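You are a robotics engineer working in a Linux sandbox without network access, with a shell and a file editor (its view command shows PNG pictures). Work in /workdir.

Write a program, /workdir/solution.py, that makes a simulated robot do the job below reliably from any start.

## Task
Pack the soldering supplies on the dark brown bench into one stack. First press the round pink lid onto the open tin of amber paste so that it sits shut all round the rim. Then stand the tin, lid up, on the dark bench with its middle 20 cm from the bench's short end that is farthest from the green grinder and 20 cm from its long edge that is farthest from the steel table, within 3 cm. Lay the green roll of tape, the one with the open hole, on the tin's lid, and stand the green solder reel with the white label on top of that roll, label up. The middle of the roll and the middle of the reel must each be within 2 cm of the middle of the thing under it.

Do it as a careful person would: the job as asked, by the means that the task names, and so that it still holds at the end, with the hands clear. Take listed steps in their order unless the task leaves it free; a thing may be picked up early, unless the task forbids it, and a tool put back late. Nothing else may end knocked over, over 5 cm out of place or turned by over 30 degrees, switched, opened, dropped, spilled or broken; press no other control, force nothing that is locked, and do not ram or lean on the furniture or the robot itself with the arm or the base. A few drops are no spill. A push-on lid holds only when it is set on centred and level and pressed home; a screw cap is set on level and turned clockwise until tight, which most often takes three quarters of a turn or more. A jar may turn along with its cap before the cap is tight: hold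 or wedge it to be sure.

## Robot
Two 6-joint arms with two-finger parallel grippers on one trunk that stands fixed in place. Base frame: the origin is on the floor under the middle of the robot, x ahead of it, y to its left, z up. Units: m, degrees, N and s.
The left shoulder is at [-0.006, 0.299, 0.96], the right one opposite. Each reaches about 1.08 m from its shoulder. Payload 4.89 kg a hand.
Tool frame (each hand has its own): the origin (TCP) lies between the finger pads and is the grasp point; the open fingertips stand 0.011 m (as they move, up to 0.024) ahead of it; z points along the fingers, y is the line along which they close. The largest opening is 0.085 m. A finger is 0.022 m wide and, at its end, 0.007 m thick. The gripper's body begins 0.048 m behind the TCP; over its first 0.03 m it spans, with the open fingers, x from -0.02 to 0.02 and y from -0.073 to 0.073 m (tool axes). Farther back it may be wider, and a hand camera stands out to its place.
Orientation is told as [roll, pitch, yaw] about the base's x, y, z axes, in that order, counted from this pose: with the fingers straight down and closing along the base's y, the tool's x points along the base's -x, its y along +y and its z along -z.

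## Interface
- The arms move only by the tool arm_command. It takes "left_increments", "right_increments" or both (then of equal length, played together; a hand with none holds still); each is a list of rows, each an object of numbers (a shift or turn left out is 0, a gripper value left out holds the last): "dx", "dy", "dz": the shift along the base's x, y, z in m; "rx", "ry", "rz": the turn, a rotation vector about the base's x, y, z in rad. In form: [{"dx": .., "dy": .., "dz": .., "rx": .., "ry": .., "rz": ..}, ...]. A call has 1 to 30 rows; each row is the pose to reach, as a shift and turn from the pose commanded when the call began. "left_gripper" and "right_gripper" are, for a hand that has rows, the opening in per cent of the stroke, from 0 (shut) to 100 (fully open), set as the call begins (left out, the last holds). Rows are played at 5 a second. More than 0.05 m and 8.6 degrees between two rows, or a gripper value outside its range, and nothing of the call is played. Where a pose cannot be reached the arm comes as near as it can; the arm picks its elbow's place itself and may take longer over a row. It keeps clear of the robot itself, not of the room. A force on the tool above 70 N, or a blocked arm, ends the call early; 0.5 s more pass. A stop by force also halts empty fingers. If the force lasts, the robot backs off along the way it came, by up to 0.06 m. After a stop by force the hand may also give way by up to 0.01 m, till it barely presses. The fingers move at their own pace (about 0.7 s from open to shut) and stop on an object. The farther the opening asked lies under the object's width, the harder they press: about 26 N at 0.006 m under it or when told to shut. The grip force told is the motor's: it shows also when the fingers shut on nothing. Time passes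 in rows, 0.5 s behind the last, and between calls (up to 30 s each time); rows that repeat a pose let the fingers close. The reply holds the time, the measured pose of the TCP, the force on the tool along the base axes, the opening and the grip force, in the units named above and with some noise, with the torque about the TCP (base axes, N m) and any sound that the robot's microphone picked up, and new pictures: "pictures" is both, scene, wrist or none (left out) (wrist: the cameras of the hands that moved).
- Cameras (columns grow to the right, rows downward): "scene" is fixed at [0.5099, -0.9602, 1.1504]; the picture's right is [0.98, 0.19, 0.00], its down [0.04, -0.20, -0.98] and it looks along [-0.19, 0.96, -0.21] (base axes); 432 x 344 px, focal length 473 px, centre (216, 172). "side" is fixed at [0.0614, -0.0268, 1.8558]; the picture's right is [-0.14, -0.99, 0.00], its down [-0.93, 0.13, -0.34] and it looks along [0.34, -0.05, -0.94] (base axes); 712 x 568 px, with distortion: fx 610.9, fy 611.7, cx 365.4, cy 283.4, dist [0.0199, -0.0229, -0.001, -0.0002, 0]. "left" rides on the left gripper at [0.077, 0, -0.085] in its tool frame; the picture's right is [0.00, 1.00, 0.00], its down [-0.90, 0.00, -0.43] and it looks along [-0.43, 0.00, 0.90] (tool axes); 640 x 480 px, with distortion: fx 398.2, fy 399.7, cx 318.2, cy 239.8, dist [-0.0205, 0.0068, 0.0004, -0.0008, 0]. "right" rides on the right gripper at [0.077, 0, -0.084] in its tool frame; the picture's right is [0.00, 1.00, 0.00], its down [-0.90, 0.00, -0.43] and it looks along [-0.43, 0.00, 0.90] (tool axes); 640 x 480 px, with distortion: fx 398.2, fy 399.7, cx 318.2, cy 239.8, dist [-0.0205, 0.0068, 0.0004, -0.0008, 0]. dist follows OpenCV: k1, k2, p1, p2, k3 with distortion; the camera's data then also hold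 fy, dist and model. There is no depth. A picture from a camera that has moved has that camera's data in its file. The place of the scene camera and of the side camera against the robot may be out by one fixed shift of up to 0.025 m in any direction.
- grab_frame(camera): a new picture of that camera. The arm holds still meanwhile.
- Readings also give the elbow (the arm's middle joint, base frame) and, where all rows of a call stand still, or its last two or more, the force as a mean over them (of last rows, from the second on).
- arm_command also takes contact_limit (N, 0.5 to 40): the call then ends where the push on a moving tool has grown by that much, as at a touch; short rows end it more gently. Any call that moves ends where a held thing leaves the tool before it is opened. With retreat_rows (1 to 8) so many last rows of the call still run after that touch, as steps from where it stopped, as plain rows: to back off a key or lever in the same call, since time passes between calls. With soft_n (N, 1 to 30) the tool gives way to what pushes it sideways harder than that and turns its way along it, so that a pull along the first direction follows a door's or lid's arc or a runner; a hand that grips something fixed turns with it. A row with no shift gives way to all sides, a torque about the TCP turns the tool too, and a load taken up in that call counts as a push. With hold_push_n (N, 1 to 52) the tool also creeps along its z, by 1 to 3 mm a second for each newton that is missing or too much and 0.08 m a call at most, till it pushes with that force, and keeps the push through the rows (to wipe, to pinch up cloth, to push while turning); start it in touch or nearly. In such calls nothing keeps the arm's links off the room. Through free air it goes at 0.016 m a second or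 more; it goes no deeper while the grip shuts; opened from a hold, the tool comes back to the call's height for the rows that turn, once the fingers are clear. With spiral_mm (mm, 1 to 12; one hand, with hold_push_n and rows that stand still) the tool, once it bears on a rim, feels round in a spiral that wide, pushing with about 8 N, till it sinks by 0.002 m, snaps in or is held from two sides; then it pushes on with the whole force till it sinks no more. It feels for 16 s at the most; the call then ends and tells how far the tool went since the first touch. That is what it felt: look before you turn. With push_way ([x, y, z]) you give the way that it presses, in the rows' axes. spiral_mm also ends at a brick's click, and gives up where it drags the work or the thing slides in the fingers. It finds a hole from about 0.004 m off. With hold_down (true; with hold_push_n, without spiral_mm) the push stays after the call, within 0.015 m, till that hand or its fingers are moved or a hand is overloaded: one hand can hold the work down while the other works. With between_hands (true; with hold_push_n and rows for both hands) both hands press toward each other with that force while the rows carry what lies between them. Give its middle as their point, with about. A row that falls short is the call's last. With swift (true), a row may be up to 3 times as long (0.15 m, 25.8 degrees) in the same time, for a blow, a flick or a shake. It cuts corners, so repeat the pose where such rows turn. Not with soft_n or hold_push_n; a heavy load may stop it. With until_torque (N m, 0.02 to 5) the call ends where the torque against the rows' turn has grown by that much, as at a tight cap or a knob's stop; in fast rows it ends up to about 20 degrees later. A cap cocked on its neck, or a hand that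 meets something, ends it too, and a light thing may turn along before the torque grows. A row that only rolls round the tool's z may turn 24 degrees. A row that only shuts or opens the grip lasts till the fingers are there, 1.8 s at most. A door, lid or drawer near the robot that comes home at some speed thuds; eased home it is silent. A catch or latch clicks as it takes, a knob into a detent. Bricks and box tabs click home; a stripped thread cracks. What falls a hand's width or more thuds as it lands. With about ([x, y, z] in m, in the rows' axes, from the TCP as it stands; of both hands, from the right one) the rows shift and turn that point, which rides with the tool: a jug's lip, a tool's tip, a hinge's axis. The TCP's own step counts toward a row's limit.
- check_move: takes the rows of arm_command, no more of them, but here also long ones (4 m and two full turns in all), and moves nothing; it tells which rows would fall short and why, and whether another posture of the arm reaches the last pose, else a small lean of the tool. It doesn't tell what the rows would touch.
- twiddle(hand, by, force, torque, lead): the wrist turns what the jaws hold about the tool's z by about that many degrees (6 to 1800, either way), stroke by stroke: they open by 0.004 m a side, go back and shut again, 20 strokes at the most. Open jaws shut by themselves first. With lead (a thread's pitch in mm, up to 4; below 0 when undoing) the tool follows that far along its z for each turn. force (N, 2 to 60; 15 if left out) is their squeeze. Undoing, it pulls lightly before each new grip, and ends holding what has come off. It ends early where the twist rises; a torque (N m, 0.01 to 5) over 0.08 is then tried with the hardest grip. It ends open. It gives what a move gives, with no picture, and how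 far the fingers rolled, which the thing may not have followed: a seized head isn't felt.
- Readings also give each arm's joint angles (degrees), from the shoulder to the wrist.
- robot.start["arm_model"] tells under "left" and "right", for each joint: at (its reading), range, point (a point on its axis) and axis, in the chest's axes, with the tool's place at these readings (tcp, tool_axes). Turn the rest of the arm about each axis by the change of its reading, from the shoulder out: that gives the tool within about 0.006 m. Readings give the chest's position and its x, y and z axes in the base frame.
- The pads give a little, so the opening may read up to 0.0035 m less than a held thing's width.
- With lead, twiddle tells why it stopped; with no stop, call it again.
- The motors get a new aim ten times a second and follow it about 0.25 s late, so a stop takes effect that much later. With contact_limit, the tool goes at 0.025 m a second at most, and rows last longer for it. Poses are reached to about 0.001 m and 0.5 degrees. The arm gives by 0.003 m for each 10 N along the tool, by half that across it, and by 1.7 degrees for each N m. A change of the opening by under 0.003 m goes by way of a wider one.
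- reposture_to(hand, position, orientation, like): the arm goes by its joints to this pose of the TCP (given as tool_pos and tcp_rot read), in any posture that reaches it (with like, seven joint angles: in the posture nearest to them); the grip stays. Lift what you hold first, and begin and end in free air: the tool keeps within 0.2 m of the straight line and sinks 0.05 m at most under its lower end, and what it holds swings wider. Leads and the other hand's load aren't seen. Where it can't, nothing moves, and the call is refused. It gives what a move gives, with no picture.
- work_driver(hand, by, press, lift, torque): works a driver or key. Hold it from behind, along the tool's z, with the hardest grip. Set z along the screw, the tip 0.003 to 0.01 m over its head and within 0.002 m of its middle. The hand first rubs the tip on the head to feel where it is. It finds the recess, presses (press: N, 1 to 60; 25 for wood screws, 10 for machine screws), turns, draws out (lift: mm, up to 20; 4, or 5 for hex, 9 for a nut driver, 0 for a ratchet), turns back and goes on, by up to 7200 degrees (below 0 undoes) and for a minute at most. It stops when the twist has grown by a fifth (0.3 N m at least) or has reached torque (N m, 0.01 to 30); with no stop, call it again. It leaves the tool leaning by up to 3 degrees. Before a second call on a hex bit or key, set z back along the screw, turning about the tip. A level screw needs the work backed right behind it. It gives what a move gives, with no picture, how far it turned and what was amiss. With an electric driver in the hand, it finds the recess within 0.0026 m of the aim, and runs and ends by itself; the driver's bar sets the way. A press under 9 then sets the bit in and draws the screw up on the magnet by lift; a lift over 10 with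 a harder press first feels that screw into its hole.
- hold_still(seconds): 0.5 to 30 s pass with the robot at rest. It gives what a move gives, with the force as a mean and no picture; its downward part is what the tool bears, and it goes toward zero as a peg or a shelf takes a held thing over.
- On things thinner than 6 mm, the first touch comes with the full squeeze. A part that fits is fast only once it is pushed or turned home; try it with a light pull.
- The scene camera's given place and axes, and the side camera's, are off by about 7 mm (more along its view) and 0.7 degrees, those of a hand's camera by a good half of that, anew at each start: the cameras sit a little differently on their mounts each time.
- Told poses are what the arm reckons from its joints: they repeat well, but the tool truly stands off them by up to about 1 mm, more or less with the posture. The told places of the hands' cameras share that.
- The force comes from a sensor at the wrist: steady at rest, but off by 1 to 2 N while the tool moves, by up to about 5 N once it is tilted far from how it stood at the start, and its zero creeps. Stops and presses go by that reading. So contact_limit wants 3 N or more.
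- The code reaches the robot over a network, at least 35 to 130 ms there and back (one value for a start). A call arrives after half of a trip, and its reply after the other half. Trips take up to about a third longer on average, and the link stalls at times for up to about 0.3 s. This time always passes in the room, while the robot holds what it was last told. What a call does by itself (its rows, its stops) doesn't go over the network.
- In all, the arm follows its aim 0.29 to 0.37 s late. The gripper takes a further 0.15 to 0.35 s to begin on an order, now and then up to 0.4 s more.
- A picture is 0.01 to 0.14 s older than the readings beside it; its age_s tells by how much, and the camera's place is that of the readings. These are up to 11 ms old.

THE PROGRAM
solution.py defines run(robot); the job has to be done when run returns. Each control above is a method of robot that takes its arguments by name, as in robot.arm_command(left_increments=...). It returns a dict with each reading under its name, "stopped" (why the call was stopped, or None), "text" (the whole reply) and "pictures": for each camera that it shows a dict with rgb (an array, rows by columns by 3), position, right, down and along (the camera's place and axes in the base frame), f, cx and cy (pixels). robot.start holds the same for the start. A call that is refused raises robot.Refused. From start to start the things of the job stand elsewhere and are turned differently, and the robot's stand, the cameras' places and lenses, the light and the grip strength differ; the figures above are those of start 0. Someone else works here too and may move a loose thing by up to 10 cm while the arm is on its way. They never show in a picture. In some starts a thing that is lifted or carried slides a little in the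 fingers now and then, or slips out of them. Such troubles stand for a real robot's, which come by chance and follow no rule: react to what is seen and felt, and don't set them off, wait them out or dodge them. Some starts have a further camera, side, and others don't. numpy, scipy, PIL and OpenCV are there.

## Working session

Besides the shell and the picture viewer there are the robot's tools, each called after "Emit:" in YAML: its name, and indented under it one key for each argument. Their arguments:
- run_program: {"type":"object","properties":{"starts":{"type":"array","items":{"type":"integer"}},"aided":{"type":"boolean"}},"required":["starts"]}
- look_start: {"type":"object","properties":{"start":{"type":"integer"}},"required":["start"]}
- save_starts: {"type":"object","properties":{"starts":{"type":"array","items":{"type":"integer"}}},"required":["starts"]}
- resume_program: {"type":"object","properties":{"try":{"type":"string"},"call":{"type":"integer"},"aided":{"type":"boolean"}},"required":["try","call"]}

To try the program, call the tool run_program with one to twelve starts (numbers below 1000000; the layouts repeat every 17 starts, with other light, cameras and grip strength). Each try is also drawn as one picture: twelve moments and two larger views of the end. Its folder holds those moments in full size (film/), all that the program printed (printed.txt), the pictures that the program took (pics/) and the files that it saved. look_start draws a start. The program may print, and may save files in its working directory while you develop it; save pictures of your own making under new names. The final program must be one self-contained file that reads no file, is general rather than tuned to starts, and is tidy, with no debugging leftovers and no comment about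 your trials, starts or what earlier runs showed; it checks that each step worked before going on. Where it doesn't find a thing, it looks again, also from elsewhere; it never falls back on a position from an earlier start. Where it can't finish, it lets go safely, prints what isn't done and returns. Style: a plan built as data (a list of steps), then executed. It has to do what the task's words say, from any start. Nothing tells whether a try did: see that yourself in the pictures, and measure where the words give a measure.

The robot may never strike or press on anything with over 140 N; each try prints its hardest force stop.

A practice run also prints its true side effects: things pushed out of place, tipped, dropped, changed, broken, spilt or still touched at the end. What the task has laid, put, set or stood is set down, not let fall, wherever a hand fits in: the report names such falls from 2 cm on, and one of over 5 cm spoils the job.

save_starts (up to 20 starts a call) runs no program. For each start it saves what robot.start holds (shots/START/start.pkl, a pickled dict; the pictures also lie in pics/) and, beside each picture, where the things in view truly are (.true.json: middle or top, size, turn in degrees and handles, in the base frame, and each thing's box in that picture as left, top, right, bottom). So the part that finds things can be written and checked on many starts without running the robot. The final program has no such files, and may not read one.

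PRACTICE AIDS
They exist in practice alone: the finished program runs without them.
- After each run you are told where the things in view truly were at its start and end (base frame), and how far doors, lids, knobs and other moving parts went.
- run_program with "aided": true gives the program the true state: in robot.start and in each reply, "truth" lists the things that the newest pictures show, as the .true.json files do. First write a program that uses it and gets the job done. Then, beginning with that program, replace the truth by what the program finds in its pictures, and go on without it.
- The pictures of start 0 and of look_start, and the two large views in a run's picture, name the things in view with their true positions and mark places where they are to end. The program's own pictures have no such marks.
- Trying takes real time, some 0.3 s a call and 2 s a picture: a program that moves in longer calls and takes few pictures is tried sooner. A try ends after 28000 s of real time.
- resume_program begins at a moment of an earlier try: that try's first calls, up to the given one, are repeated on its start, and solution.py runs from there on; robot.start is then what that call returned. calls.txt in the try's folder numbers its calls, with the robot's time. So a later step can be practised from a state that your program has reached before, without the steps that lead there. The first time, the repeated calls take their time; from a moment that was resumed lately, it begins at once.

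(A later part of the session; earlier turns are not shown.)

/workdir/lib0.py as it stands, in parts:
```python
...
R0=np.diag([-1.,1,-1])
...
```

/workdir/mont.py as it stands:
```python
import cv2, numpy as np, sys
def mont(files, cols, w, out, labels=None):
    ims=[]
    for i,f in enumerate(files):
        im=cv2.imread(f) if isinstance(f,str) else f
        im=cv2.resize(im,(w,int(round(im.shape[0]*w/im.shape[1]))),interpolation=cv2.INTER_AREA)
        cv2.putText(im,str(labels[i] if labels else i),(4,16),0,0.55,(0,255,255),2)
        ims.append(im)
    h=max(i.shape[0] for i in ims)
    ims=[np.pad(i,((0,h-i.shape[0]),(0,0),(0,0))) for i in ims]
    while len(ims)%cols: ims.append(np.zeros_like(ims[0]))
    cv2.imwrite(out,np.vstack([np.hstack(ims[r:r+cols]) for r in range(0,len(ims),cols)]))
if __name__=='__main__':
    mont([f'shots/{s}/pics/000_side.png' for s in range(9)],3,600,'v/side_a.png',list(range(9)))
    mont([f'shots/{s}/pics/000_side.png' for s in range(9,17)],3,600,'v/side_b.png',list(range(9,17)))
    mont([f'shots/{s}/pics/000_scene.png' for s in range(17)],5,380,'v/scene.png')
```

Emit:
run_program:
  starts: [1,2,3,4,5,6,9,10,11,13,14,15]
  aided: true

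```text
start 1: the program ran to its end; ended at 40 s after 29 calls; force stops 0; side effects: none; picture: runs/009_start1/film.png
truly, at the start (base frame, m): flux tin middle [0.509, -0.321, 0.85], turned 73.0 degrees; side bench top [0.4, -0.07, 0.84], turned 90.0 degrees; insulating tape middle [0.382, -0.323, 0.849], turned 175.0 degrees; flux tin lid middle [0.3, -0.105, 0.842], turned 90.0 degrees; solder reel middle [0.468, 0.129, 0.856], turned 90.0 degrees; power supply plug middle [0.67, -0.2, 0.88], turned -180.0 degrees; power supply cord middle [0.587, 0.177, 0.852]; tape measure middle [0.3, 0.075, 0.873], turned 90.0 degrees; soldering station plug middle [0.81, -0.2, 0.88], turned -180.0 degrees
truly, at the end (base frame, m): flux tin middle [0.509, -0.321, 0.85], turned 73.0 degrees; side bench top [0.4, -0.07, 0.84], turned 90.0 degrees; insulating tape middle [0.382, -0.323, 0.849], turned 175.0 degrees; flux tin lid middle [0.3, -0.105, 0.842], turned 90.0 degrees; solder reel middle [0.468, 0.129, 0.856], turned 90.0 degrees; power supply plug middle [0.67, -0.2, 0.88], turned -180.0 degrees; tape measure middle [0.3, 0.075, 0.873], turned 90.0 degrees; power supply middle [0.534, 0.635, 0.872], turned 90.0 degrees
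[-59.1, -15.3, 0.0, 87.1, 71.8, 89.9, -59.1] [0.3599, 0.6598, 1.2505]
 t 10.1 [0.4509, 0.0696, 1.2699] [0.0, 25.2, 0.0] F [-0.4, 0.4, -1.1] M [-0.03, 0.03, -0.02] w 0.0852 gf 0.1 stop  ['taken']
   truth flux tin ([0.509, -0.321, 0.85], 0, [0.84, 0.86], 73.0)
   truth flux tin ([0.509, -0.321, 0.85], 0, [0.84, 0.86], 73.0)
   truth flux tin ([0.509, -0.321, 0.85], 0, [0.84, 0.86], 73.0)
   truth flux tin ([0.509, -0.321, 0.85], 0, [0.84, 0.86], 73.0)
   truth flux tin ([0.509, -0.321, 0.85], 0, [0.84, 0.86], 73.0)
   truth flux tin ([0.509, -0.321, 0.85], 0, [0.84, 0.86], 73.0)
   truth flux tin lid ([0.3, -0.105, 0.842], 0, [0.84, 0.844], 90.0)
   truth flux tin lid ([0.3, -0.105, 0.842], 0, [0.84, 0.844], 90.0)
   truth solder reel ([0.468, 0.129, 0.856], 0, [0.84, 0.872], 90.0)
   truth solder reel ([0.468, 0.129, 0.856], 0, [0.84, 0.872], 90.0)
   truth insulating tape ([0.382, -0.323, 0.849], 0, [0.84, 0.859], 175.0)
   truth insulating tape ([0.382, -0.323, 0.849], 0, [0.84, 0.859], 175.0)

start 2: the program ran to its end; ended at 38 s after 29 calls; force stops 0; side effects: none; picture: runs/009_start2/film.png
truly, at the start (base frame, m): flux tin middle [0.568, -0.196, 0.85], turned -144.0 degrees; side bench top [0.45, -0.02, 0.84], turned 90.0 degrees; insulating tape middle [0.349, -0.071, 0.849], turned 166.0 degrees; flux tin lid middle [0.35, 0.037, 0.842], turned 90.0 degrees; solder reel middle [0.426, 0.092, 0.856], turned 90.0 degrees; power supply cord middle [0.637, 0.227, 0.852]; power supply plug middle [0.72, -0.15, 0.88], turned -180.0 degrees; tape measure middle [0.35, 0.217, 0.873], turned 90.0 degrees; soldering station cord middle [0.852, 0.378, 0.854]; soldering station plug middle [0.86, -0.15, 0.88], turned 180.0 degrees
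truly, at the end (base frame, m): flux tin middle [0.568, -0.196, 0.85], turned -144.0 degrees; side bench top [0.45, -0.02, 0.84], turned 90.0 degrees; insulating tape middle [0.349, -0.071, 0.849], turned 166.0 degrees; flux tin lid middle [0.35, 0.037, 0.842], turned 90.0 degrees; solder reel middle [0.426, 0.092, 0.856], turned 90.0 degrees; tape measure middle [0.35, 0.217, 0.873], turned 90.0 degrees; power supply plug middle [0.72, -0.15, 0.88], turned -180.0 degrees; power supply cord middle [0.637, 0.227, 0.852]
[-59.1, -15.4, 0.0, 87.2, 71.8, 89.9, -59.1] [0.36, 0.6594, 1.2501]
 t 8.8 [0.4506, 0.0698, 1.2706] [0.0, 25.0, 0.0] F [-0.6, -1.8, -0.5] M [0.26, -0.06, -0.15] w 0.0853 gf 0.0 stop  ['taken']
   truth flux tin ([0.568, -0.196, 0.85], 0, [0.84, 0.86], -144.0)
   truth flux tin ([0.568, -0.196, 0.85], 0, [0.84, 0.86], -144.0)
   truth flux tin ([0.568, -0.196, 0.85], 0, [0.84, 0.86], -144.0)
   truth flux tin ([0.568, -0.196, 0.85], 0, [0.84, 0.86], -144.0)
   truth flux tin ([0.568, -0.196, 0.85], 0, [0.84, 0.86], -144.0)
   truth flux tin ([0.568, -0.196, 0.85], 0, [0.84, 0.86], -144.0)
   truth flux tin lid ([0.35, 0.037, 0.842], 0, [0.84, 0.844], 90.0)
   truth flux tin lid ([0.35, 0.037, 0.842], 0, [0.84, 0.844], 90.0)
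   truth solder reel ([0.426, 0.092, 0.856], 0, [0.84, 0.872], 90.0)
   truth solder reel ([0.426, 0.092, 0.856], 0, [0.84, 0.872], 90.0)
   truth insulating tape ([0.349, -0.071, 0.849], 0, [0.84, 0.859], 166.0)
   truth insulating tape ([0.349, -0.071, 0.849], 0, [0.84, 0.859], 166.0)

start 3: the program ran to its end; ended at 36 s after 29 calls; force stops 0; side effects: none; picture: runs/009_start3/film.png
truly, at the start (base frame, m): flux tin middle [0.399, 0.019, 0.85], turned 96.0 degrees; side bench top [0.4, -0.02, 0.84], turned 90.0 degrees; insulating tape middle [0.255, -0.031, 0.849], turned -14.0 degrees; flux tin lid middle [0.3, 0.087, 0.842], turned 90.0 degrees; solder reel middle [0.448, 0.208, 0.856], turned 90.0 degrees; power supply plug middle [0.67, -0.15, 0.88], turned -180.0 degrees; soldering station plug middle [0.81, -0.15, 0.88], turned 180.0 degrees; power supply cord middle [0.587, 0.227, 0.852]; grinder plug middle [0.95, -0.15, 0.88], turned -180.0 degrees; tape measure middle [0.3, 0.267, 0.873], turned 90.0 degrees; soldering station cord middle [0.802, 0.378, 0.854]
truly, at the end (base frame, m): flux tin middle [0.399, 0.019, 0.85], turned 96.0 degrees; side bench top [0.4, -0.02, 0.84], turned 90.0 degrees; insulating tape middle [0.255, -0.031, 0.849], turned -14.0 degrees; flux tin lid middle [0.3, 0.087, 0.842], turned 90.0 degrees; solder reel middle [0.448, 0.208, 0.856], turned 90.0 degrees; tape measure middle [0.3, 0.267, 0.873], turned 90.0 degrees; power supply middle [0.534, 0.685, 0.872], turned 90.0 degrees; power supply cord middle [0.587, 0.227, 0.852]; power supply plug middle [0.67, -0.15, 0.88], turned -180.0 degrees
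[-59.0, -15.4, 0.0, 87.2, 71.9, 89.9, -59.1] [0.3601, 0.6593, 1.2499]
 t 8.2 [0.4503, 0.07, 1.269] [-0.1, 25.0, -0.2] F [-0.4, 0.3, -0.5] M [-0.05, -0.03, 0.07] w 0.085 gf 0.0 stop  ['taken']
   truth flux tin ([0.399, 0.019, 0.85], 0, [0.84, 0.86], 96.0)
   truth flux tin ([0.399, 0.019, 0.85], 0, [0.84, 0.86], 96.0)
   truth flux tin ([0.399, 0.019, 0.85], 0, [0.84, 0.86], 96.0)
   truth flux tin ([0.399, 0.019, 0.85], 0, [0.84, 0.86], 96.0)
   truth flux tin ([0.399, 0.019, 0.85], 0, [0.84, 0.86], 96.0)
   truth flux tin ([0.399, 0.019, 0.85], 0, [0.84, 0.86], 96.0)
   truth flux tin lid ([0.3, 0.087, 0.842], 0, [0.84, 0.844], 90.0)
   truth flux tin lid ([0.3, 0.087, 0.842], 0, [0.84, 0.844], 90.0)
   truth solder reel ([0.448, 0.208, 0.856], 0, [0.84, 0.872], 90.0)
   truth solder reel ([0.448, 0.208, 0.856], 0, [0.84, 0.872], 90.0)
   truth insulating tape ([0.255, -0.031, 0.849], 0, [0.84, 0.859], -14.0)
   truth insulating tape ([0.255, -0.031, 0.849], 0, [0.84, 0.859], -14.0)

start 4: the program ran to its end; ended at 33 s after 25 calls; force stops 0; side effects: none; picture: runs/009_start4/film.png
truly, at the start (base frame, m): flux tin middle [0.38, -0.049, 0.85], turned 113.0 degrees; side bench top [0.4, -0.02, 0.84], turned 90.0 degrees; insulating tape middle [0.238, -0.185, 0.849], turned 157.0 degrees; flux tin lid middle [0.3, 0.095, 0.842], turned 90.0 degrees; solder reel middle [0.231, 0.196, 0.856], turned 90.0 degrees; power supply cord middle [0.587, 0.227, 0.852]; soldering station cord middle [0.802, 0.378, 0.854]; power supply plug middle [0.67, -0.15, 0.88], turned -180.0 degrees; tape measure middle [0.3, 0.275, 0.873], turned 90.0 degrees; soldering station plug middle [0.81, -0.15, 0.88], turned 180.0 degrees; grinder cord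 middle [0.98, 0.006, 0.857]
truly, at the end (base frame, m): flux tin middle [0.38, -0.049, 0.85], turned 113.0 degrees; side bench top [0.4, -0.02, 0.84], turned 90.0 degrees; insulating tape middle [0.238, -0.185, 0.849], turned 157.0 degrees; flux tin lid middle [0.3, 0.095, 0.842], turned 90.0 degrees; solder reel middle [0.231, 0.196, 0.856], turned 90.0 degrees; tape measure middle [0.3, 0.275, 0.873], turned 90.0 degrees; power supply cord middle [0.587, 0.227, 0.852]; power supply middle [0.534, 0.685, 0.872], turned 90.0 degrees
[-59.2, -15.4, 0.0, 87.2, 71.8, 89.9, -59.2] [0.3593, 0.6603, 1.2501]
 t 8.7 [0.4502, 0.0701, 1.2699] [-0.1, 25.1, 0.0] F [-0.2, -1.3, 0.5] M [0.14, -0.08, -0.07] w 0.0851 gf 0.1 stop  ['taken']
   truth flux tin ([0.38, -0.049, 0.85], 0, [0.84, 0.86], 113.0)
   truth flux tin ([0.38, -0.049, 0.85], 0, [0.84, 0.86], 113.0)
   truth flux tin ([0.38, -0.049, 0.85], 0, [0.84, 0.86], 113.0)
   truth flux tin ([0.38, -0.049, 0.85], 0, [0.84, 0.86], 113.0)
   truth flux tin ([0.38, -0.049, 0.85], 0, [0.84, 0.86], 113.0)
   truth flux tin ([0.38, -0.049, 0.85], 0, [0.84, 0.86], 113.0)
   truth flux tin lid ([0.3, 0.095, 0.842], 0, [0.84, 0.844], 90.0)
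   truth flux tin lid ([0.3, 0.095, 0.842], 0, [0.84, 0.844], 90.0)
   truth solder reel ([0.231, 0.196, 0.856], 0, [0.84, 0.872], 90.0)
   truth solder reel ([0.231, 0.196, 0.856], 0, [0.84, 0.872], 90.0)
skip insulating tape

start 5: the program ran to its end; ended at 36 s after 29 calls; force stops 0; side effects: none; picture: runs/009_start5/film.png
truly, at the start (base frame, m): flux tin middle [0.435, 0.061, 0.85], turned 172.0 degrees; side bench top [0.4, -0.02, 0.84], turned 90.0 degrees; insulating tape middle [0.322, -0.048, 0.849], turned 77.0 degrees; flux tin lid middle [0.264, 0.13, 0.842], turned 90.0 degrees; solder reel middle [0.332, 0.08, 0.856], turned 90.0 degrees; power supply plug middle [0.67, -0.15, 0.88], turned -180.0 degrees; power supply cord middle [0.587, 0.227, 0.852]; soldering station plug middle [0.81, -0.15, 0.88], turned 180.0 degrees; soldering station cord middle [0.802, 0.378, 0.854]; tape measure middle [0.264, 0.31, 0.873], turned 90.0 degrees; cap of the green capped pen middle [0.962, 0.427, 1.0], turned 11.0 degrees
truly, at the end (base frame, m): flux tin middle [0.435, 0.061, 0.85], turned 172.0 degrees; side bench top [0.4, -0.02, 0.84], turned 90.0 degrees; insulating tape middle [0.322, -0.048, 0.849], turned 77.0 degrees; flux tin lid middle [0.264, 0.13, 0.842], turned 90.0 degrees; solder reel middle [0.332, 0.08, 0.856], turned 90.0 degrees; power supply plug middle [0.67, -0.15, 0.88], turned -180.0 degrees; tape measure middle [0.264, 0.31, 0.873], turned 90.0 degrees; power supply cord middle [0.587, 0.227, 0.852]; power supply middle [0.534, 0.685, 0.872], turned 90.0 degrees
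[-59.1, -15.4, 0.0, 87.2, 71.8, 89.9, -59.1] [0.3598, 0.6598, 1.2495]
 t 8.1 [0.4501, 0.0702, 1.2693] [-0.2, 25.1, 0.1] F [-0.5, 0.6, 1.5] M [-0.07, -0.14, 0.05] w 0.0853 gf 0.1 stop  ['taken']
   truth flux tin ([0.435, 0.061, 0.85], 0, [0.84, 0.86], 172.0)
   truth flux tin ([0.435, 0.061, 0.85], 0, [0.84, 0.86], 172.0)
   truth flux tin ([0.435, 0.061, 0.85], 0, [0.84, 0.86], 172.0)
   truth flux tin ([0.435, 0.061, 0.85], 0, [0.84, 0.86], 172.0)
   truth flux tin ([0.435, 0.061, 0.85], 0, [0.84, 0.86], 172.0)
   truth flux tin ([0.435, 0.061, 0.85], 0, [0.84, 0.86], 172.0)
   truth flux tin lid ([0.264, 0.13, 0.842], 0, [0.84, 0.844], 90.0)
   truth flux tin lid ([0.264, 0.13, 0.842], 0, [0.84, 0.844], 90.0)
   truth solder reel ([0.332, 0.08, 0.856], 0, [0.84, 0.872], 90.0)
   truth solder reel ([0.332, 0.08, 0.856], 0, [0.84, 0.872], 90.0)
   truth insulating tape ([0.322, -0.048, 0.849], 0, [0.84, 0.859], 77.0)
   truth insulating tape ([0.322, -0.048, 0.849], 0, [0.84, 0.859], 77.0)

start 6: the program ran to its end; ended at 39 s after 29 calls; force stops 0; side effects: none; picture: runs/009_start6/film.png
truly, at the start (base frame, m): flux tin middle [0.551, -0.248, 0.85], turned 1.0 degrees; side bench top [0.45, -0.07, 0.84], turned 90.0 degrees; insulating tape middle [0.356, -0.276, 0.849], turned 14.0 degrees; flux tin lid middle [0.35, -0.091, 0.842], turned 90.0 degrees; solder reel middle [0.494, 0.071, 0.856], turned 90.0 degrees; tape measure middle [0.35, 0.089, 0.873], turned 90.0 degrees; power supply cord middle [0.637, 0.177, 0.852]; power supply plug middle [0.72, -0.2, 0.88], turned -180.0 degrees
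truly, at the end (base frame, m): flux tin middle [0.551, -0.248, 0.85], turned 1.0 degrees; side bench top [0.45, -0.07, 0.84], turned 90.0 degrees; insulating tape middle [0.356, -0.276, 0.849], turned 14.0 degrees; flux tin lid middle [0.35, -0.091, 0.842], turned 90.0 degrees; solder reel middle [0.494, 0.071, 0.856], turned 90.0 degrees; tape measure middle [0.35, 0.089, 0.873], turned 90.0 degrees; power supply plug middle [0.72, -0.2, 0.88], turned -180.0 degrees
[-59.3, -15.4, 0.0, 87.2, 71.7, 89.7, -59.0] [0.3598, 0.6597, 1.2499]
 t 9.2 [0.45, 0.0698, 1.2704] [0.1, 25.1, 0.1] F [0.8, 0.0, 0.5] M [0.04, 0.04, 0.0] w 0.0853 gf 0.1 stop  ['taken']
   truth flux tin ([0.551, -0.248, 0.85], 0, [0.84, 0.86], 1.0)
   truth flux tin ([0.551, -0.248, 0.85], 0, [0.84, 0.86], 1.0)
   truth flux tin ([0.551, -0.248, 0.85], 0, [0.84, 0.86], 1.0)
   truth flux tin ([0.551, -0.248, 0.85], 0, [0.84, 0.86], 1.0)
   truth flux tin ([0.551, -0.248, 0.85], 0, [0.84, 0.86], 1.0)
   truth flux tin ([0.551, -0.248, 0.85], 0, [0.84, 0.86], 1.0)
   truth flux tin lid ([0.35, -0.091, 0.842], 0, [0.84, 0.844], 90.0)
   truth flux tin lid ([0.35, -0.091, 0.842], 0, [0.84, 0.844], 90.0)
   truth solder reel ([0.494, 0.071, 0.856], 0, [0.84, 0.872], 90.0)
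   truth solder reel ([0.494, 0.071, 0.856], 0, [0.84, 0.872], 90.0)
   truth insulating tape ([0.356, -0.276, 0.849], 0, [0.84, 0.859], 14.0)
   truth insulating tape ([0.356, -0.276, 0.849], 0, [0.84, 0.859], 14.0)

start 9: the program ran to its end; ended at 39 s after 29 calls; force stops 0; side effects: none; picture: runs/009_start9/film.png
truly, at the start (base frame, m): flux tin middle [0.266, -0.118, 0.85], turned 62.0 degrees; side bench top [0.4, -0.02, 0.84], turned 90.0 degrees; insulating tape middle [0.473, -0.261, 0.849], turned 141.0 degrees; flux tin lid middle [0.3, -0.004, 0.842], turned 90.0 degrees; solder reel middle [0.368, 0.222, 0.856], turned 90.0 degrees; power supply cord middle [0.587, 0.227, 0.852]; power supply plug middle [0.67, -0.15, 0.88], turned -180.0 degrees; soldering station plug middle [0.81, -0.15, 0.88], turned -180.0 degrees; tape measure middle [0.3, 0.176, 0.873], turned 90.0 degrees; soldering station cord middle [0.802, 0.378, 0.854]; grinder cord middle [0.98, 0.007, 0.857]
truly, at the end (base frame, m): flux tin middle [0.266, -0.118, 0.85], turned 62.0 degrees; side bench top [0.4, -0.02, 0.84], turned 90.0 degrees; insulating tape middle [0.473, -0.261, 0.849], turned 141.0 degrees; flux tin lid middle [0.3, -0.004, 0.842], turned 90.0 degrees; solder reel middle [0.368, 0.222, 0.856], turned 90.0 degrees; power supply plug middle [0.67, -0.15, 0.88], turned -180.0 degrees; soldering station plug middle [0.81, -0.15, 0.88], turned -180.0 degrees; power supply middle [0.534, 0.685, 0.872], turned 90.0 degrees
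[-59.1, -15.4, 0.0, 87.1, 71.7, 89.9, -59.1] [0.3599, 0.6599, 1.2504]
 t 9.4 [0.4502, 0.07, 1.2698] [-0.2, 25.0, 0.2] F [-0.7, -0.4, -0.2] M [0.04, -0.04, -0.02] w 0.0853 gf 0.1 stop  ['taken']
   truth flux tin ([0.266, -0.118, 0.85], 0, [0.84, 0.86], 62.0)
   truth flux tin ([0.266, -0.118, 0.85], 0, [0.84, 0.86], 62.0)
   truth flux tin ([0.266, -0.118, 0.85], 0, [0.84, 0.86], 62.0)
   truth flux tin ([0.266, -0.118, 0.85], 0, [0.84, 0.86], 62.0)
   truth flux tin ([0.266, -0.118, 0.85], 0, [0.84, 0.86], 62.0)
   truth flux tin ([0.266, -0.118, 0.85], 0, [0.84, 0.86], 62.0)
   truth flux tin lid ([0.3, -0.004, 0.842], 0, [0.84, 0.844], 90.0)
   truth flux tin lid ([0.3, -0.004, 0.842], 0, [0.84, 0.844], 90.0)
   truth solder reel ([0.368, 0.222, 0.856], 0, [0.84, 0.872], 90.0)
   truth solder reel ([0.368, 0.222, 0.856], 0, [0.84, 0.872], 90.0)
   truth insulating tape ([0.473, -0.261, 0.849], 0, [0.84, 0.859], 141.0)
   truth insulating tape ([0.473, -0.261, 0.849], 0, [0.84, 0.859], 141.0)

start 10: the program ran to its end; ended at 39 s after 29 calls; force stops 0; side effects: none; picture: runs/009_start10/film.png
truly, at the start (base frame, m): flux tin middle [0.343, 0.027, 0.85], turned 34.0 degrees; side bench top [0.4, 0.03, 0.84], turned 90.0 degrees; insulating tape middle [0.337, -0.204, 0.849], turned 173.0 degrees; flux tin lid middle [0.3, 0.146, 0.842], turned 90.0 degrees; solder reel middle [0.374, 0.289, 0.856], turned 90.0 degrees; power supply cord middle [0.587, 0.277, 0.852]; power supply plug middle [0.67, -0.1, 0.88], turned -180.0 degrees; soldering station cord middle [0.802, 0.428, 0.854]; tape measure middle [0.3, 0.326, 0.873], turned 90.0 degrees; soldering station plug middle [0.81, -0.1, 0.88], turned 180.0 degrees
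truly, at the end (base frame, m): flux tin middle [0.343, 0.027, 0.85], turned 34.0 degrees; side bench top [0.4, 0.03, 0.84], turned 90.0 degrees; insulating tape middle [0.337, -0.204, 0.849], turned 173.0 degrees; flux tin lid middle [0.3, 0.146, 0.842], turned 90.0 degrees; solder reel middle [0.374, 0.289, 0.856], turned 90.0 degrees; power supply plug middle [0.67, -0.1, 0.88], turned -180.0 degrees; dimmer knob middle [0.518, 0.815, 0.902], turned to 270.0 degrees (shut 0.0, open 270.0); power supply middle [0.534, 0.735, 0.872], turned 90.0 degrees
truly, parts that move: dimmer knob turns from 0 (shut) to 270 (open) degrees: 270 at the start, 270 to 270 on the way, 270 at the end
[-59.0, -15.3, 0.0, 87.1, 71.8, 89.9, -59.0] [0.3605, 0.6595, 1.2502]
 t 7.9 [0.4499, 0.0701, 1.2698] [-0.1, 24.9, 0.0] F [-0.7, -0.2, -1.0] M [0.04, -0.04, -0.01] w 0.0851 gf 0.0 stop  ['taken']
   truth flux tin ([0.343, 0.027, 0.85], 0, [0.84, 0.86], 34.0)
   truth flux tin ([0.343, 0.027, 0.85], 0, [0.84, 0.86], 34.0)
   truth flux tin ([0.343, 0.027, 0.85], 0, [0.84, 0.86], 34.0)
   truth flux tin ([0.343, 0.027, 0.85], 0, [0.84, 0.86], 34.0)
   truth flux tin ([0.343, 0.027, 0.85], 0, [0.84, 0.86], 34.0)
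   truth flux tin ([0.343, 0.027, 0.85], 0, [0.84, 0.86], 34.0)
   truth flux tin lid ([0.3, 0.146, 0.842], 0, [0.84, 0.844], 90.0)
   truth flux tin lid ([0.3, 0.146, 0.842], 0, [0.84, 0.844], 90.0)
   truth solder reel ([0.374, 0.289, 0.856], 0, [0.84, 0.872], 90.0)
   truth solder reel ([0.374, 0.289, 0.856], 0, [0.84, 0.872], 90.0)
   truth insulating tape ([0.337, -0.204, 0.849], 0, [0.84, 0.859], 173.0)
   truth insulating tape ([0.337, -0.204, 0.849], 0, [0.84, 0.859], 173.0)

start 11: the program ran to its end; ended at 38 s after 29 calls; force stops 0; side effects: none; picture: runs/009_start11/film.png
truly, at the start (base frame, m): flux tin middle [0.402, -0.325, 0.85], turned -38.0 degrees; side bench top [0.4, -0.07, 0.84], turned 90.0 degrees; insulating tape middle [0.24, -0.167, 0.849], turned -88.0 degrees; flux tin lid middle [0.3, -0.006, 0.842], turned 90.0 degrees; solder reel middle [0.464, 0.091, 0.856], turned 90.0 degrees; power supply cord middle [0.587, 0.177, 0.852]; tape measure middle [0.3, 0.174, 0.873], turned 90.0 degrees; power supply plug middle [0.67, -0.2, 0.88], turned -180.0 degrees
truly, at the end (base frame, m): flux tin middle [0.402, -0.325, 0.85], turned -38.0 degrees; side bench top [0.4, -0.07, 0.84], turned 90.0 degrees; insulating tape middle [0.24, -0.167, 0.849], turned -88.0 degrees; flux tin lid middle [0.3, -0.006, 0.842], turned 90.0 degrees; solder reel middle [0.464, 0.091, 0.856], turned 90.0 degrees; tape measure middle [0.3, 0.174, 0.873], turned 90.0 degrees; power supply middle [0.534, 0.635, 0.872], turned 90.0 degrees; power supply plug middle [0.67, -0.2, 0.88], turned -180.0 degrees
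[-59.1, -15.3, 0.0, 87.1, 71.7, 89.9, -59.0] [0.3602, 0.6596, 1.2501]
 t 9.1 [0.4506, 0.0705, 1.269] [0.0, 25.3, -0.1] F [0.5, -0.3, 0.2] M [0.03, 0.05, -0.04] w 0.0853 gf 0.1 stop  ['taken']
   truth flux tin ([0.402, -0.325, 0.85], 0, [0.84, 0.86], -38.0)
   truth flux tin ([0.402, -0.325, 0.85], 0, [0.84, 0.86], -38.0)
   truth flux tin ([0.402, -0.325, 0.85], 0, [0.84, 0.86], -38.0)
   truth flux tin ([0.402, -0.325, 0.85], 0, [0.84, 0.86], -38.0)
   truth flux tin ([0.402, -0.325, 0.85], 0, [0.84, 0.86], -38.0)
   truth flux tin ([0.402, -0.325, 0.85], 0, [0.84, 0.86], -38.0)
   truth flux tin lid ([0.3, -0.006, 0.842], 0, [0.84, 0.844], 90.0)
   truth flux tin lid ([0.3, -0.006, 0.842], 0, [0.84, 0.844], 90.0)
   truth solder reel ([0.464, 0.091, 0.856], 0, [0.84, 0.872], 90.0)
   truth solder reel ([0.464, 0.091, 0.856], 0, [0.84, 0.872], 90.0)
   truth insulating tape ([0.24, -0.167, 0.849], 0, [0.84, 0.859], -88.0)
   truth insulating tape ([0.24, -0.167, 0.849], 0, [0.84, 0.859], -88.0)

start 13: the program ran to its end; ended at 40 s after 29 calls; force stops 0; side effects: none; picture: runs/009_start13/film.png
truly, at the start (base frame, m): flux tin middle [0.434, -0.172, 0.85], turned 95.0 degrees; side bench top [0.45, 0.03, 0.84], turned 90.0 degrees; insulating tape middle [0.544, -0.175, 0.849], turned -115.0 degrees; flux tin lid middle [0.35, 0.015, 0.842], turned 90.0 degrees; solder reel middle [0.436, 0.165, 0.856], turned 90.0 degrees; power supply cord middle [0.637, 0.277, 0.852]; tape measure middle [0.35, 0.195, 0.873], turned 90.0 degrees; power supply plug middle [0.72, -0.1, 0.88], turned -180.0 degrees; soldering station plug middle [0.86, -0.1, 0.88], turned -180.0 degrees
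truly, at the end (base frame, m): flux tin middle [0.434, -0.172, 0.85], turned 95.0 degrees; side bench top [0.45, 0.03, 0.84], turned 90.0 degrees; insulating tape middle [0.544, -0.175, 0.849], turned -115.0 degrees; flux tin lid middle [0.35, 0.015, 0.842], turned 90.0 degrees; solder reel middle [0.436, 0.165, 0.856], turned 90.0 degrees; power supply plug middle [0.72, -0.1, 0.88], turned -180.0 degrees; soldering station plug middle [0.86, -0.1, 0.88], turned -180.0 degrees; tape measure middle [0.35, 0.195, 0.873], turned 90.0 degrees
truly, parts that move: dimmer knob turns from 0 (shut) to 270 (open) degrees: 270 at the start, 270 to 270 on the way, 270 at the end
[-59.0, -15.4, 0.0, 87.2, 71.8, 89.9, -59.0] [0.3604, 0.6594, 1.2501]
 t 9.6 [0.4506, 0.0707, 1.2698] [0.1, 25.2, 0.3] F [-0.2, 1.0, 1.6] M [-0.12, -0.14, 0.06] w 0.0851 gf 0.0 stop  ['taken']
   truth flux tin ([0.434, -0.172, 0.85], 0, [0.84, 0.86], 95.0)
   truth flux tin ([0.434, -0.172, 0.85], 0, [0.84, 0.86], 95.0)
   truth flux tin ([0.434, -0.172, 0.85], 0, [0.84, 0.86], 95.0)
   truth flux tin ([0.434, -0.172, 0.85], 0, [0.84, 0.86], 95.0)
   truth flux tin ([0.434, -0.172, 0.85], 0, [0.84, 0.86], 95.0)
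   truth flux tin ([0.434, -0.172, 0.85], 0, [0.84, 0.86], 95.0)
   truth flux tin lid ([0.35, 0.015, 0.842], 0, [0.84, 0.844], 90.0)
   truth flux tin lid ([0.35, 0.015, 0.842], 0, [0.84, 0.844], 90.0)
   truth solder reel ([0.436, 0.165, 0.856], 0, [0.84, 0.872], 90.0)
   truth solder reel ([0.436, 0.165, 0.856], 0, [0.84, 0.872], 90.0)
   truth insulating tape ([0.544, -0.175, 0.849], 0, [0.84, 0.859], -115.0)
   truth insulating tape ([0.544, -0.175, 0.849], 0, [0.84, 0.859], -115.0)

start 14: the program ran to its end; ended at 35 s after 25 calls; force stops 0; side effects: none; picture: runs/009_start14/film.png
truly, at the start (base frame, m): flux tin middle [0.646, -0.071, 0.85], turned 17.0 degrees; side bench top [0.6, 0.08, 0.84], turned 90.0 degrees; insulating tape middle [0.512, -0.172, 0.849], turned -137.0 degrees; flux tin lid middle [0.5, 0.044, 0.842], turned 90.0 degrees; solder reel middle [0.638, 0.183, 0.856], turned 90.0 degrees; tape measure middle [0.5, 0.224, 0.873], turned 90.0 degrees; power supply cord middle [0.787, 0.327, 0.852]; power supply plug middle [0.87, -0.05, 0.88], turned -180.0 degrees
truly, at the end (base frame, m): flux tin middle [0.646, -0.071, 0.85], turned 17.0 degrees; side bench top [0.6, 0.08, 0.84], turned 90.0 degrees; insulating tape middle [0.512, -0.172, 0.849], turned -137.0 degrees; flux tin lid middle [0.5, 0.044, 0.842], turned 90.0 degrees; solder reel middle [0.638, 0.183, 0.856], turned 90.0 degrees; power supply plug middle [0.87, -0.05, 0.88], turned -180.0 degrees; tape measure middle [0.5, 0.224, 0.873], turned 90.0 degrees
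[-59.2, -15.4, 0.0, 87.1, 71.7, 89.9, -59.1] [0.3593, 0.6602, 1.2502]
 t 8.8 [0.4495, 0.0708, 1.2702] [-0.1, 25.0, 0.0] F [-0.3, 0.1, 0.5] M [0.0, -0.02, -0.01] w 0.0853 gf 0.1 stop  ['taken']
   truth flux tin ([0.646, -0.071, 0.85], 0, [0.84, 0.86], 17.0)
   truth flux tin ([0.646, -0.071, 0.85], 0, [0.84, 0.86], 17.0)
   truth flux tin ([0.646, -0.071, 0.85], 0, [0.84, 0.86], 17.0)
   truth flux tin ([0.646, -0.071, 0.85], 0, [0.84, 0.86], 17.0)
   truth flux tin ([0.646, -0.071, 0.85], 0, [0.84, 0.86], 17.0)
   truth flux tin ([0.646, -0.071, 0.85], 0, [0.84, 0.86], 17.0)
   truth flux tin lid ([0.5, 0.044, 0.842], 0, [0.84, 0.844], 90.0)
   truth flux tin lid ([0.5, 0.044, 0.842], 0, [0.84, 0.844], 90.0)
skip solder reel
   truth insulating tape ([0.512, -0.172, 0.849], 0, [0.84, 0.859], -137.0)
   truth insulating tape ([0.512, -0.172, 0.849], 0, [0.84, 0.859], -137.0)

start 15: the program ran to its end; ended at 34 s after 29 calls; force stops 0; side effects: none; picture: runs/009_start15/film.png
truly, at the start (base frame, m): flux tin middle [0.459, 0.031, 0.85], turned 168.0 degrees; side bench top [0.45, 0.03, 0.84], turned 90.0 degrees; insulating tape middle [0.304, -0.143, 0.849], turned 42.0 degrees; flux tin lid middle [0.3, 0.18, 0.842], turned 90.0 degrees; solder reel middle [0.385, 0.148, 0.856], turned 90.0 degrees; power supply cord middle [0.637, 0.277, 0.852]; power supply plug middle [0.72, -0.1, 0.88], turned -180.0 degrees; soldering station cord middle [0.852, 0.428, 0.854]; tape measure middle [0.3, 0.36, 0.873], turned 90.0 degrees; soldering station plug middle [0.86, -0.1, 0.88], turned 180.0 degrees; cap of the green capped pen middle [1.012, 0.477, 1.0], turned 11.0 degrees
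truly, at the end (base frame, m): flux tin middle [0.459, 0.031, 0.85], turned 168.0 degrees; side bench top [0.45, 0.03, 0.84], turned 90.0 degrees; insulating tape middle [0.304, -0.143, 0.849], turned 42.0 degrees; flux tin lid middle [0.3, 0.18, 0.842], turned 90.0 degrees; solder reel middle [0.385, 0.148, 0.856], turned 90.0 degrees; power supply plug middle [0.72, -0.1, 0.88], turned -180.0 degrees; power supply middle [0.584, 0.735, 0.872], turned 90.0 degrees
truly, parts that move: dimmer knob turns from 0 (shut) to 270 (open) degrees: 270 at the start, 270 to 270 on the way, 270 at the end
[-59.2, -15.5, 0.0, 87.3, 71.9, 89.9, -59.3] [0.3596, 0.6597, 1.2502]
 t 7.9 [0.4503, 0.0698, 1.2689] [-0.2, 25.4, 0.0] F [0.8, 0.9, 0.1] M [-0.14, 0.11, 0.11] w 0.0851 gf 0.0 stop  ['taken']
   truth flux tin ([0.459, 0.031, 0.85], 0, [0.84, 0.86], 168.0)
   truth flux tin ([0.459, 0.031, 0.85], 0, [0.84, 0.86], 168.0)
   truth flux tin ([0.459, 0.031, 0.85], 0, [0.84, 0.86], 168.0)
   truth flux tin ([0.459, 0.031, 0.85], 0, [0.84, 0.86], 168.0)
   truth flux tin ([0.459, 0.031, 0.85], 0, [0.84, 0.86], 168.0)
   truth flux tin ([0.459, 0.031, 0.85], 0, [0.84, 0.86], 168.0)
   truth flux tin lid ([0.3, 0.18, 0.842], 0, [0.84, 0.844], 90.0)
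   truth flux tin lid ([0.3, 0.18, 0.842], 0, [0.84, 0.844], 90.0)
   truth solder reel ([0.385, 0.148, 0.856], 0, [0.84, 0.872], 90.0)
   truth solder reel ([0.385, 0.148, 0.856], 0, [0.84, 0.872], 90.0)
   truth insulating tape ([0.304, -0.143, 0.849], 0, [0.84, 0.859], 42.0)
   truth insulating tape ([0.304, -0.143, 0.849], 0, [0.84, 0.859], 42.0)
```

```bash
cd /workdir; python3 -c "
from mont import *
import pickle
S=[1,2,3,4,5,6,9,10,11,13,14,15]
L={s:{l['tag']:l for l in pickle.load(open(f'runs/009_start{s}/log.pkl','rb'))} for s in S}
g=lambda s,t:L[s][t]['pic']['rgb'][:,:,::-1].copy()
mont([g(s,'survey' if i%3 else 'survey2') for i,s in enumerate(S)],4,480,'v/a.png',S)
ims=[]
for t in ('tin2','flux tin lid1','solder reel1','insulating tape1'):
    for s in S:
        ims.append(g(s,t)[70:310,200:440] if t in L[s] else np.zeros((240,240,3),np.uint8))
mont(ims,12,160,'v/b.png',S*4)"
```

```text
(no output)
```

View /workdir/v/a.png

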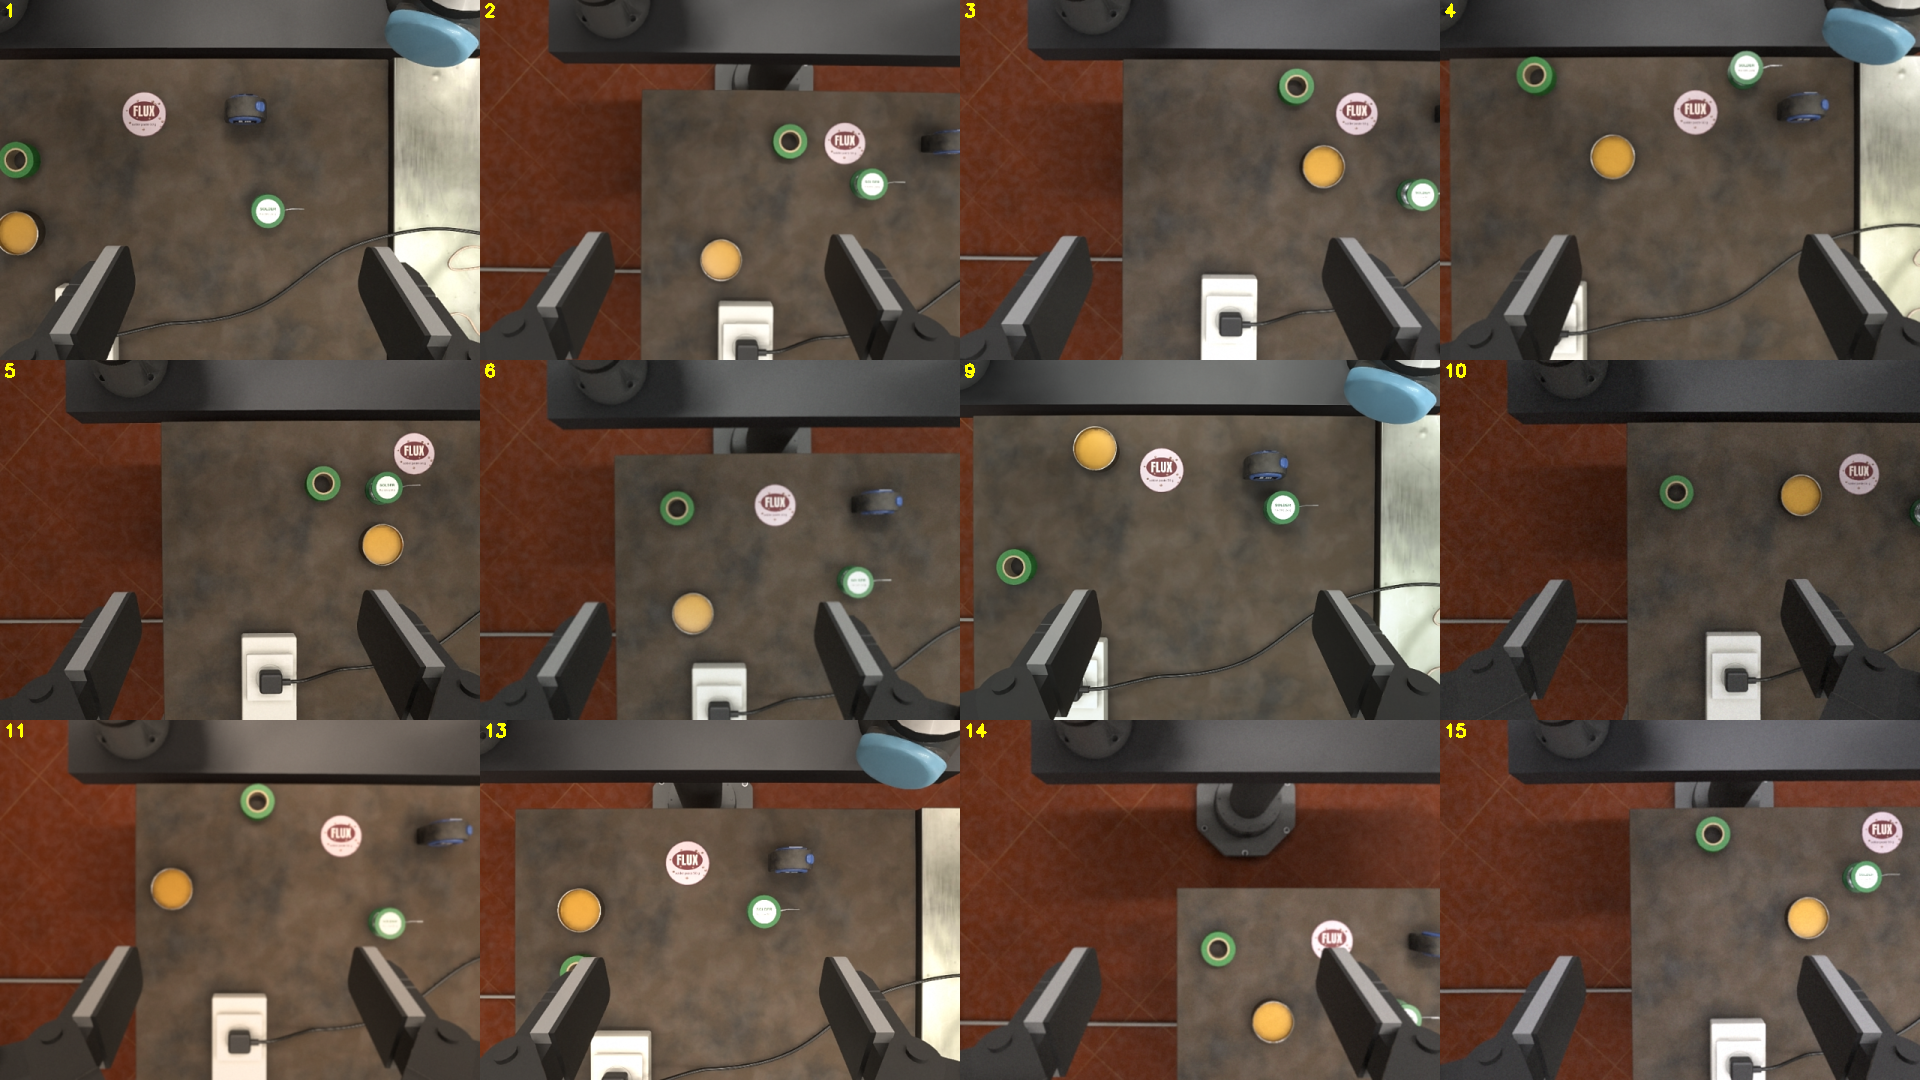

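View /workdir/v/b.png

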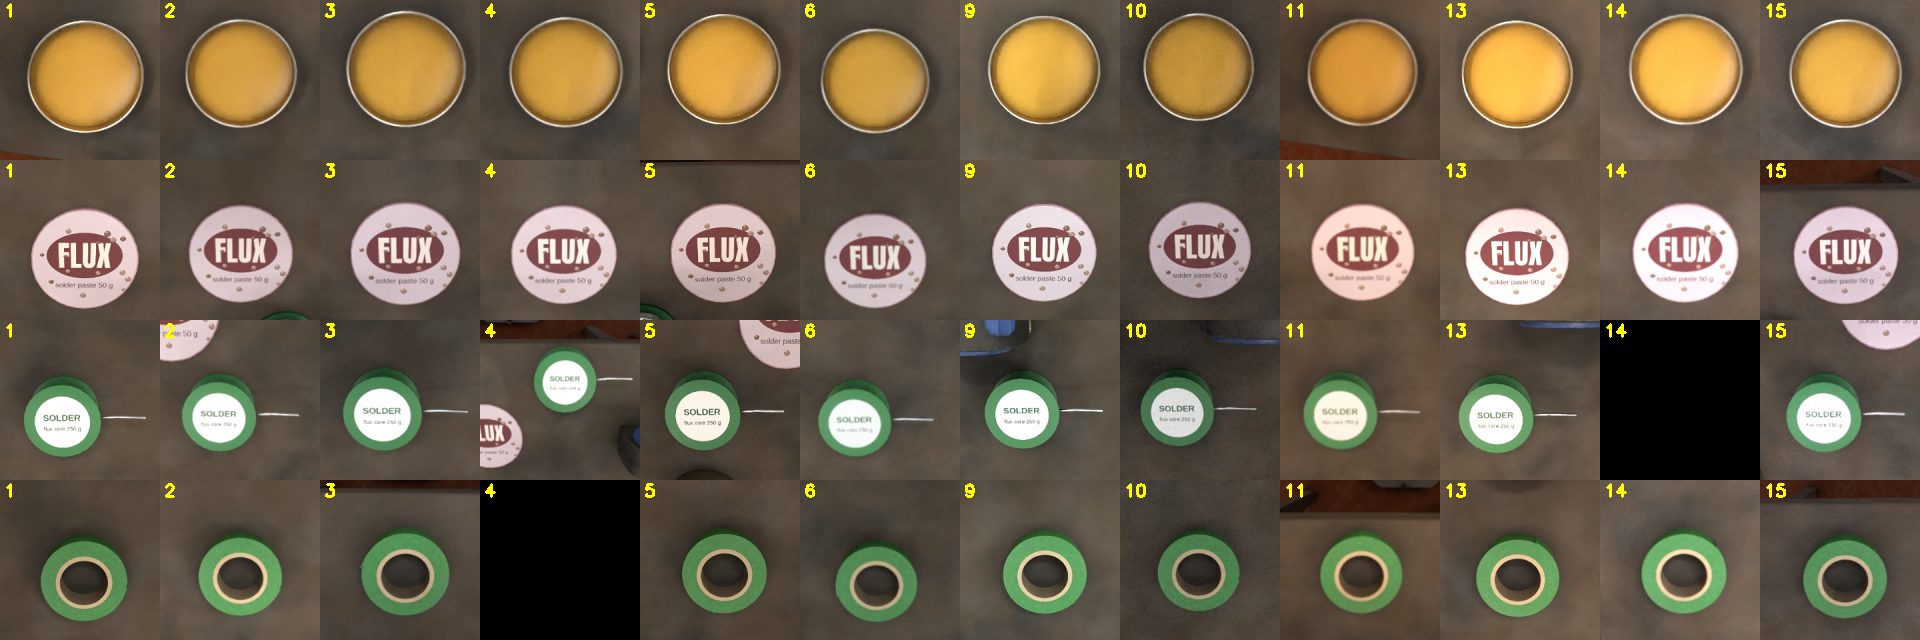

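```bash
cd /workdir; python3 -c "
import pickle, numpy as np
from lib0 import *
L=pickle.load(open('runs/009_start4/log.pkl','rb'))
for l in L[-4:]:
    s=l['state']; print(l['tag'],s['right_tool_pos'],s['right_tcp_rot'],s['right_joint angles'],s['left_tool_pos'],s['left_joint angles'])
print(L[-1]['state']['text'][-500:])
for s in (1,4):
  for l in pickle.load(open(f'runs/009_start{s}/log.pkl','rb'))[:6]:
    st=l['state']; p=l['pic']; R=Rot.from_euler('xyz',st['right_tcp_rot'],degrees=True).as_matrix()@R0
    C=np.column_stack([p['right'],p['down'],p['along']])
    print(np.round(R.T@(p['position']-st['right_tool_pos'])*1000,2),np.round(Rot.from_matrix(R.T@C).as_euler('zyx',degrees=True),2),p['age_s'])
"; tail -8 runs/009_start4/calls.txt
```

```text
flux tin lid0 [0.3006, 0.0951, 1.0142] [0.0, 0.1, 0.1] [51.3, 10.8, 0.0, 97.2, 108.0, 89.9, 51.1] [0.3596, 0.6603, 1.2501] [-59.1, -15.4, 0.0, 87.2, 71.8, 90.0, -59.1]
flux tin lid1 [0.2996, 0.0954, 0.9438] [0.0, 0.1, 0.2] [51.4, 14.6, 0.0, 103.6, 118.2, 89.9, 51.2] [0.3596, 0.6602, 1.2501] [-59.1, -15.4, 0.0, 87.2, 71.8, 90.0, -59.1]
solder reel0 [0.2432, 0.1786, 1.0256] [-0.1, -0.2, 0.2] [60.7, 18.0, 0.0, 86.2, 104.3, 90.2, 60.6] [0.3595, 0.6603, 1.2501] [-59.1, -15.4, 0.0, 87.2, 71.8, 90.0, -59.1]
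solder reel1 [0.2432, 0.1784, 1.0244] [0.0, -0.2, 0.2] [60.7, 18.0, 0.0, 86.4, 104.5, 90.2, 60.5] [0.3596, 0.6602, 1.2501] [-59.1, -15.4, 0.0, 87.2, 71.8, 90.0, -59.1]
taken
[ 76.48  -1.25 -84.91] [ 9.003e+01 -2.543e+01  1.000e-02] 0.015
[ 77.1   -1.   -85.18] [ 9.007e+01 -2.543e+01 -2.000e-02] 0.027
[ 76.65  -0.65 -85.07] [ 90.15 -25.47   0.11] 0.046
[ 75.97   0.19 -85.07] [ 90.03 -25.52   0.1 ] 0.038
[ 7.579e+01  4.000e-02 -8.527e+01] [ 9.007e+01 -2.550e+01  6.000e-02] 0.03
[ 76.56  -0.7  -85.42] [ 90.15 -25.41  -0.  ] 0.022
[ 76.84   0.66 -85.01] [ 9.000e+01 -2.539e+01 -8.000e-02] 0.045
[ 76.57   1.15 -84.72] [ 8.998e+01 -2.538e+01  5.000e-02] 0.03
[ 76.85   0.83 -85.1 ] [ 8.997e+01 -2.543e+01 -7.000e-02] 0.029
[ 77.76   0.29 -84.94] [ 89.99 -25.45   0.11] 0.021
[ 77.99   0.11 -85.14] [ 9.002e+01 -2.544e+01  4.000e-02] 0.051
[ 76.77   1.02 -85.18] [ 8.997e+01 -2.540e+01 -8.000e-02] 0.033
18 28.4 s arm_command
19 28.5 s grab_frame
20 29.9 s arm_command
21 30.0 s grab_frame
22 31.5 s arm_command
23 31.6 s grab_frame
24 32.6 s arm_command
25 32.7 s grab_frame
```

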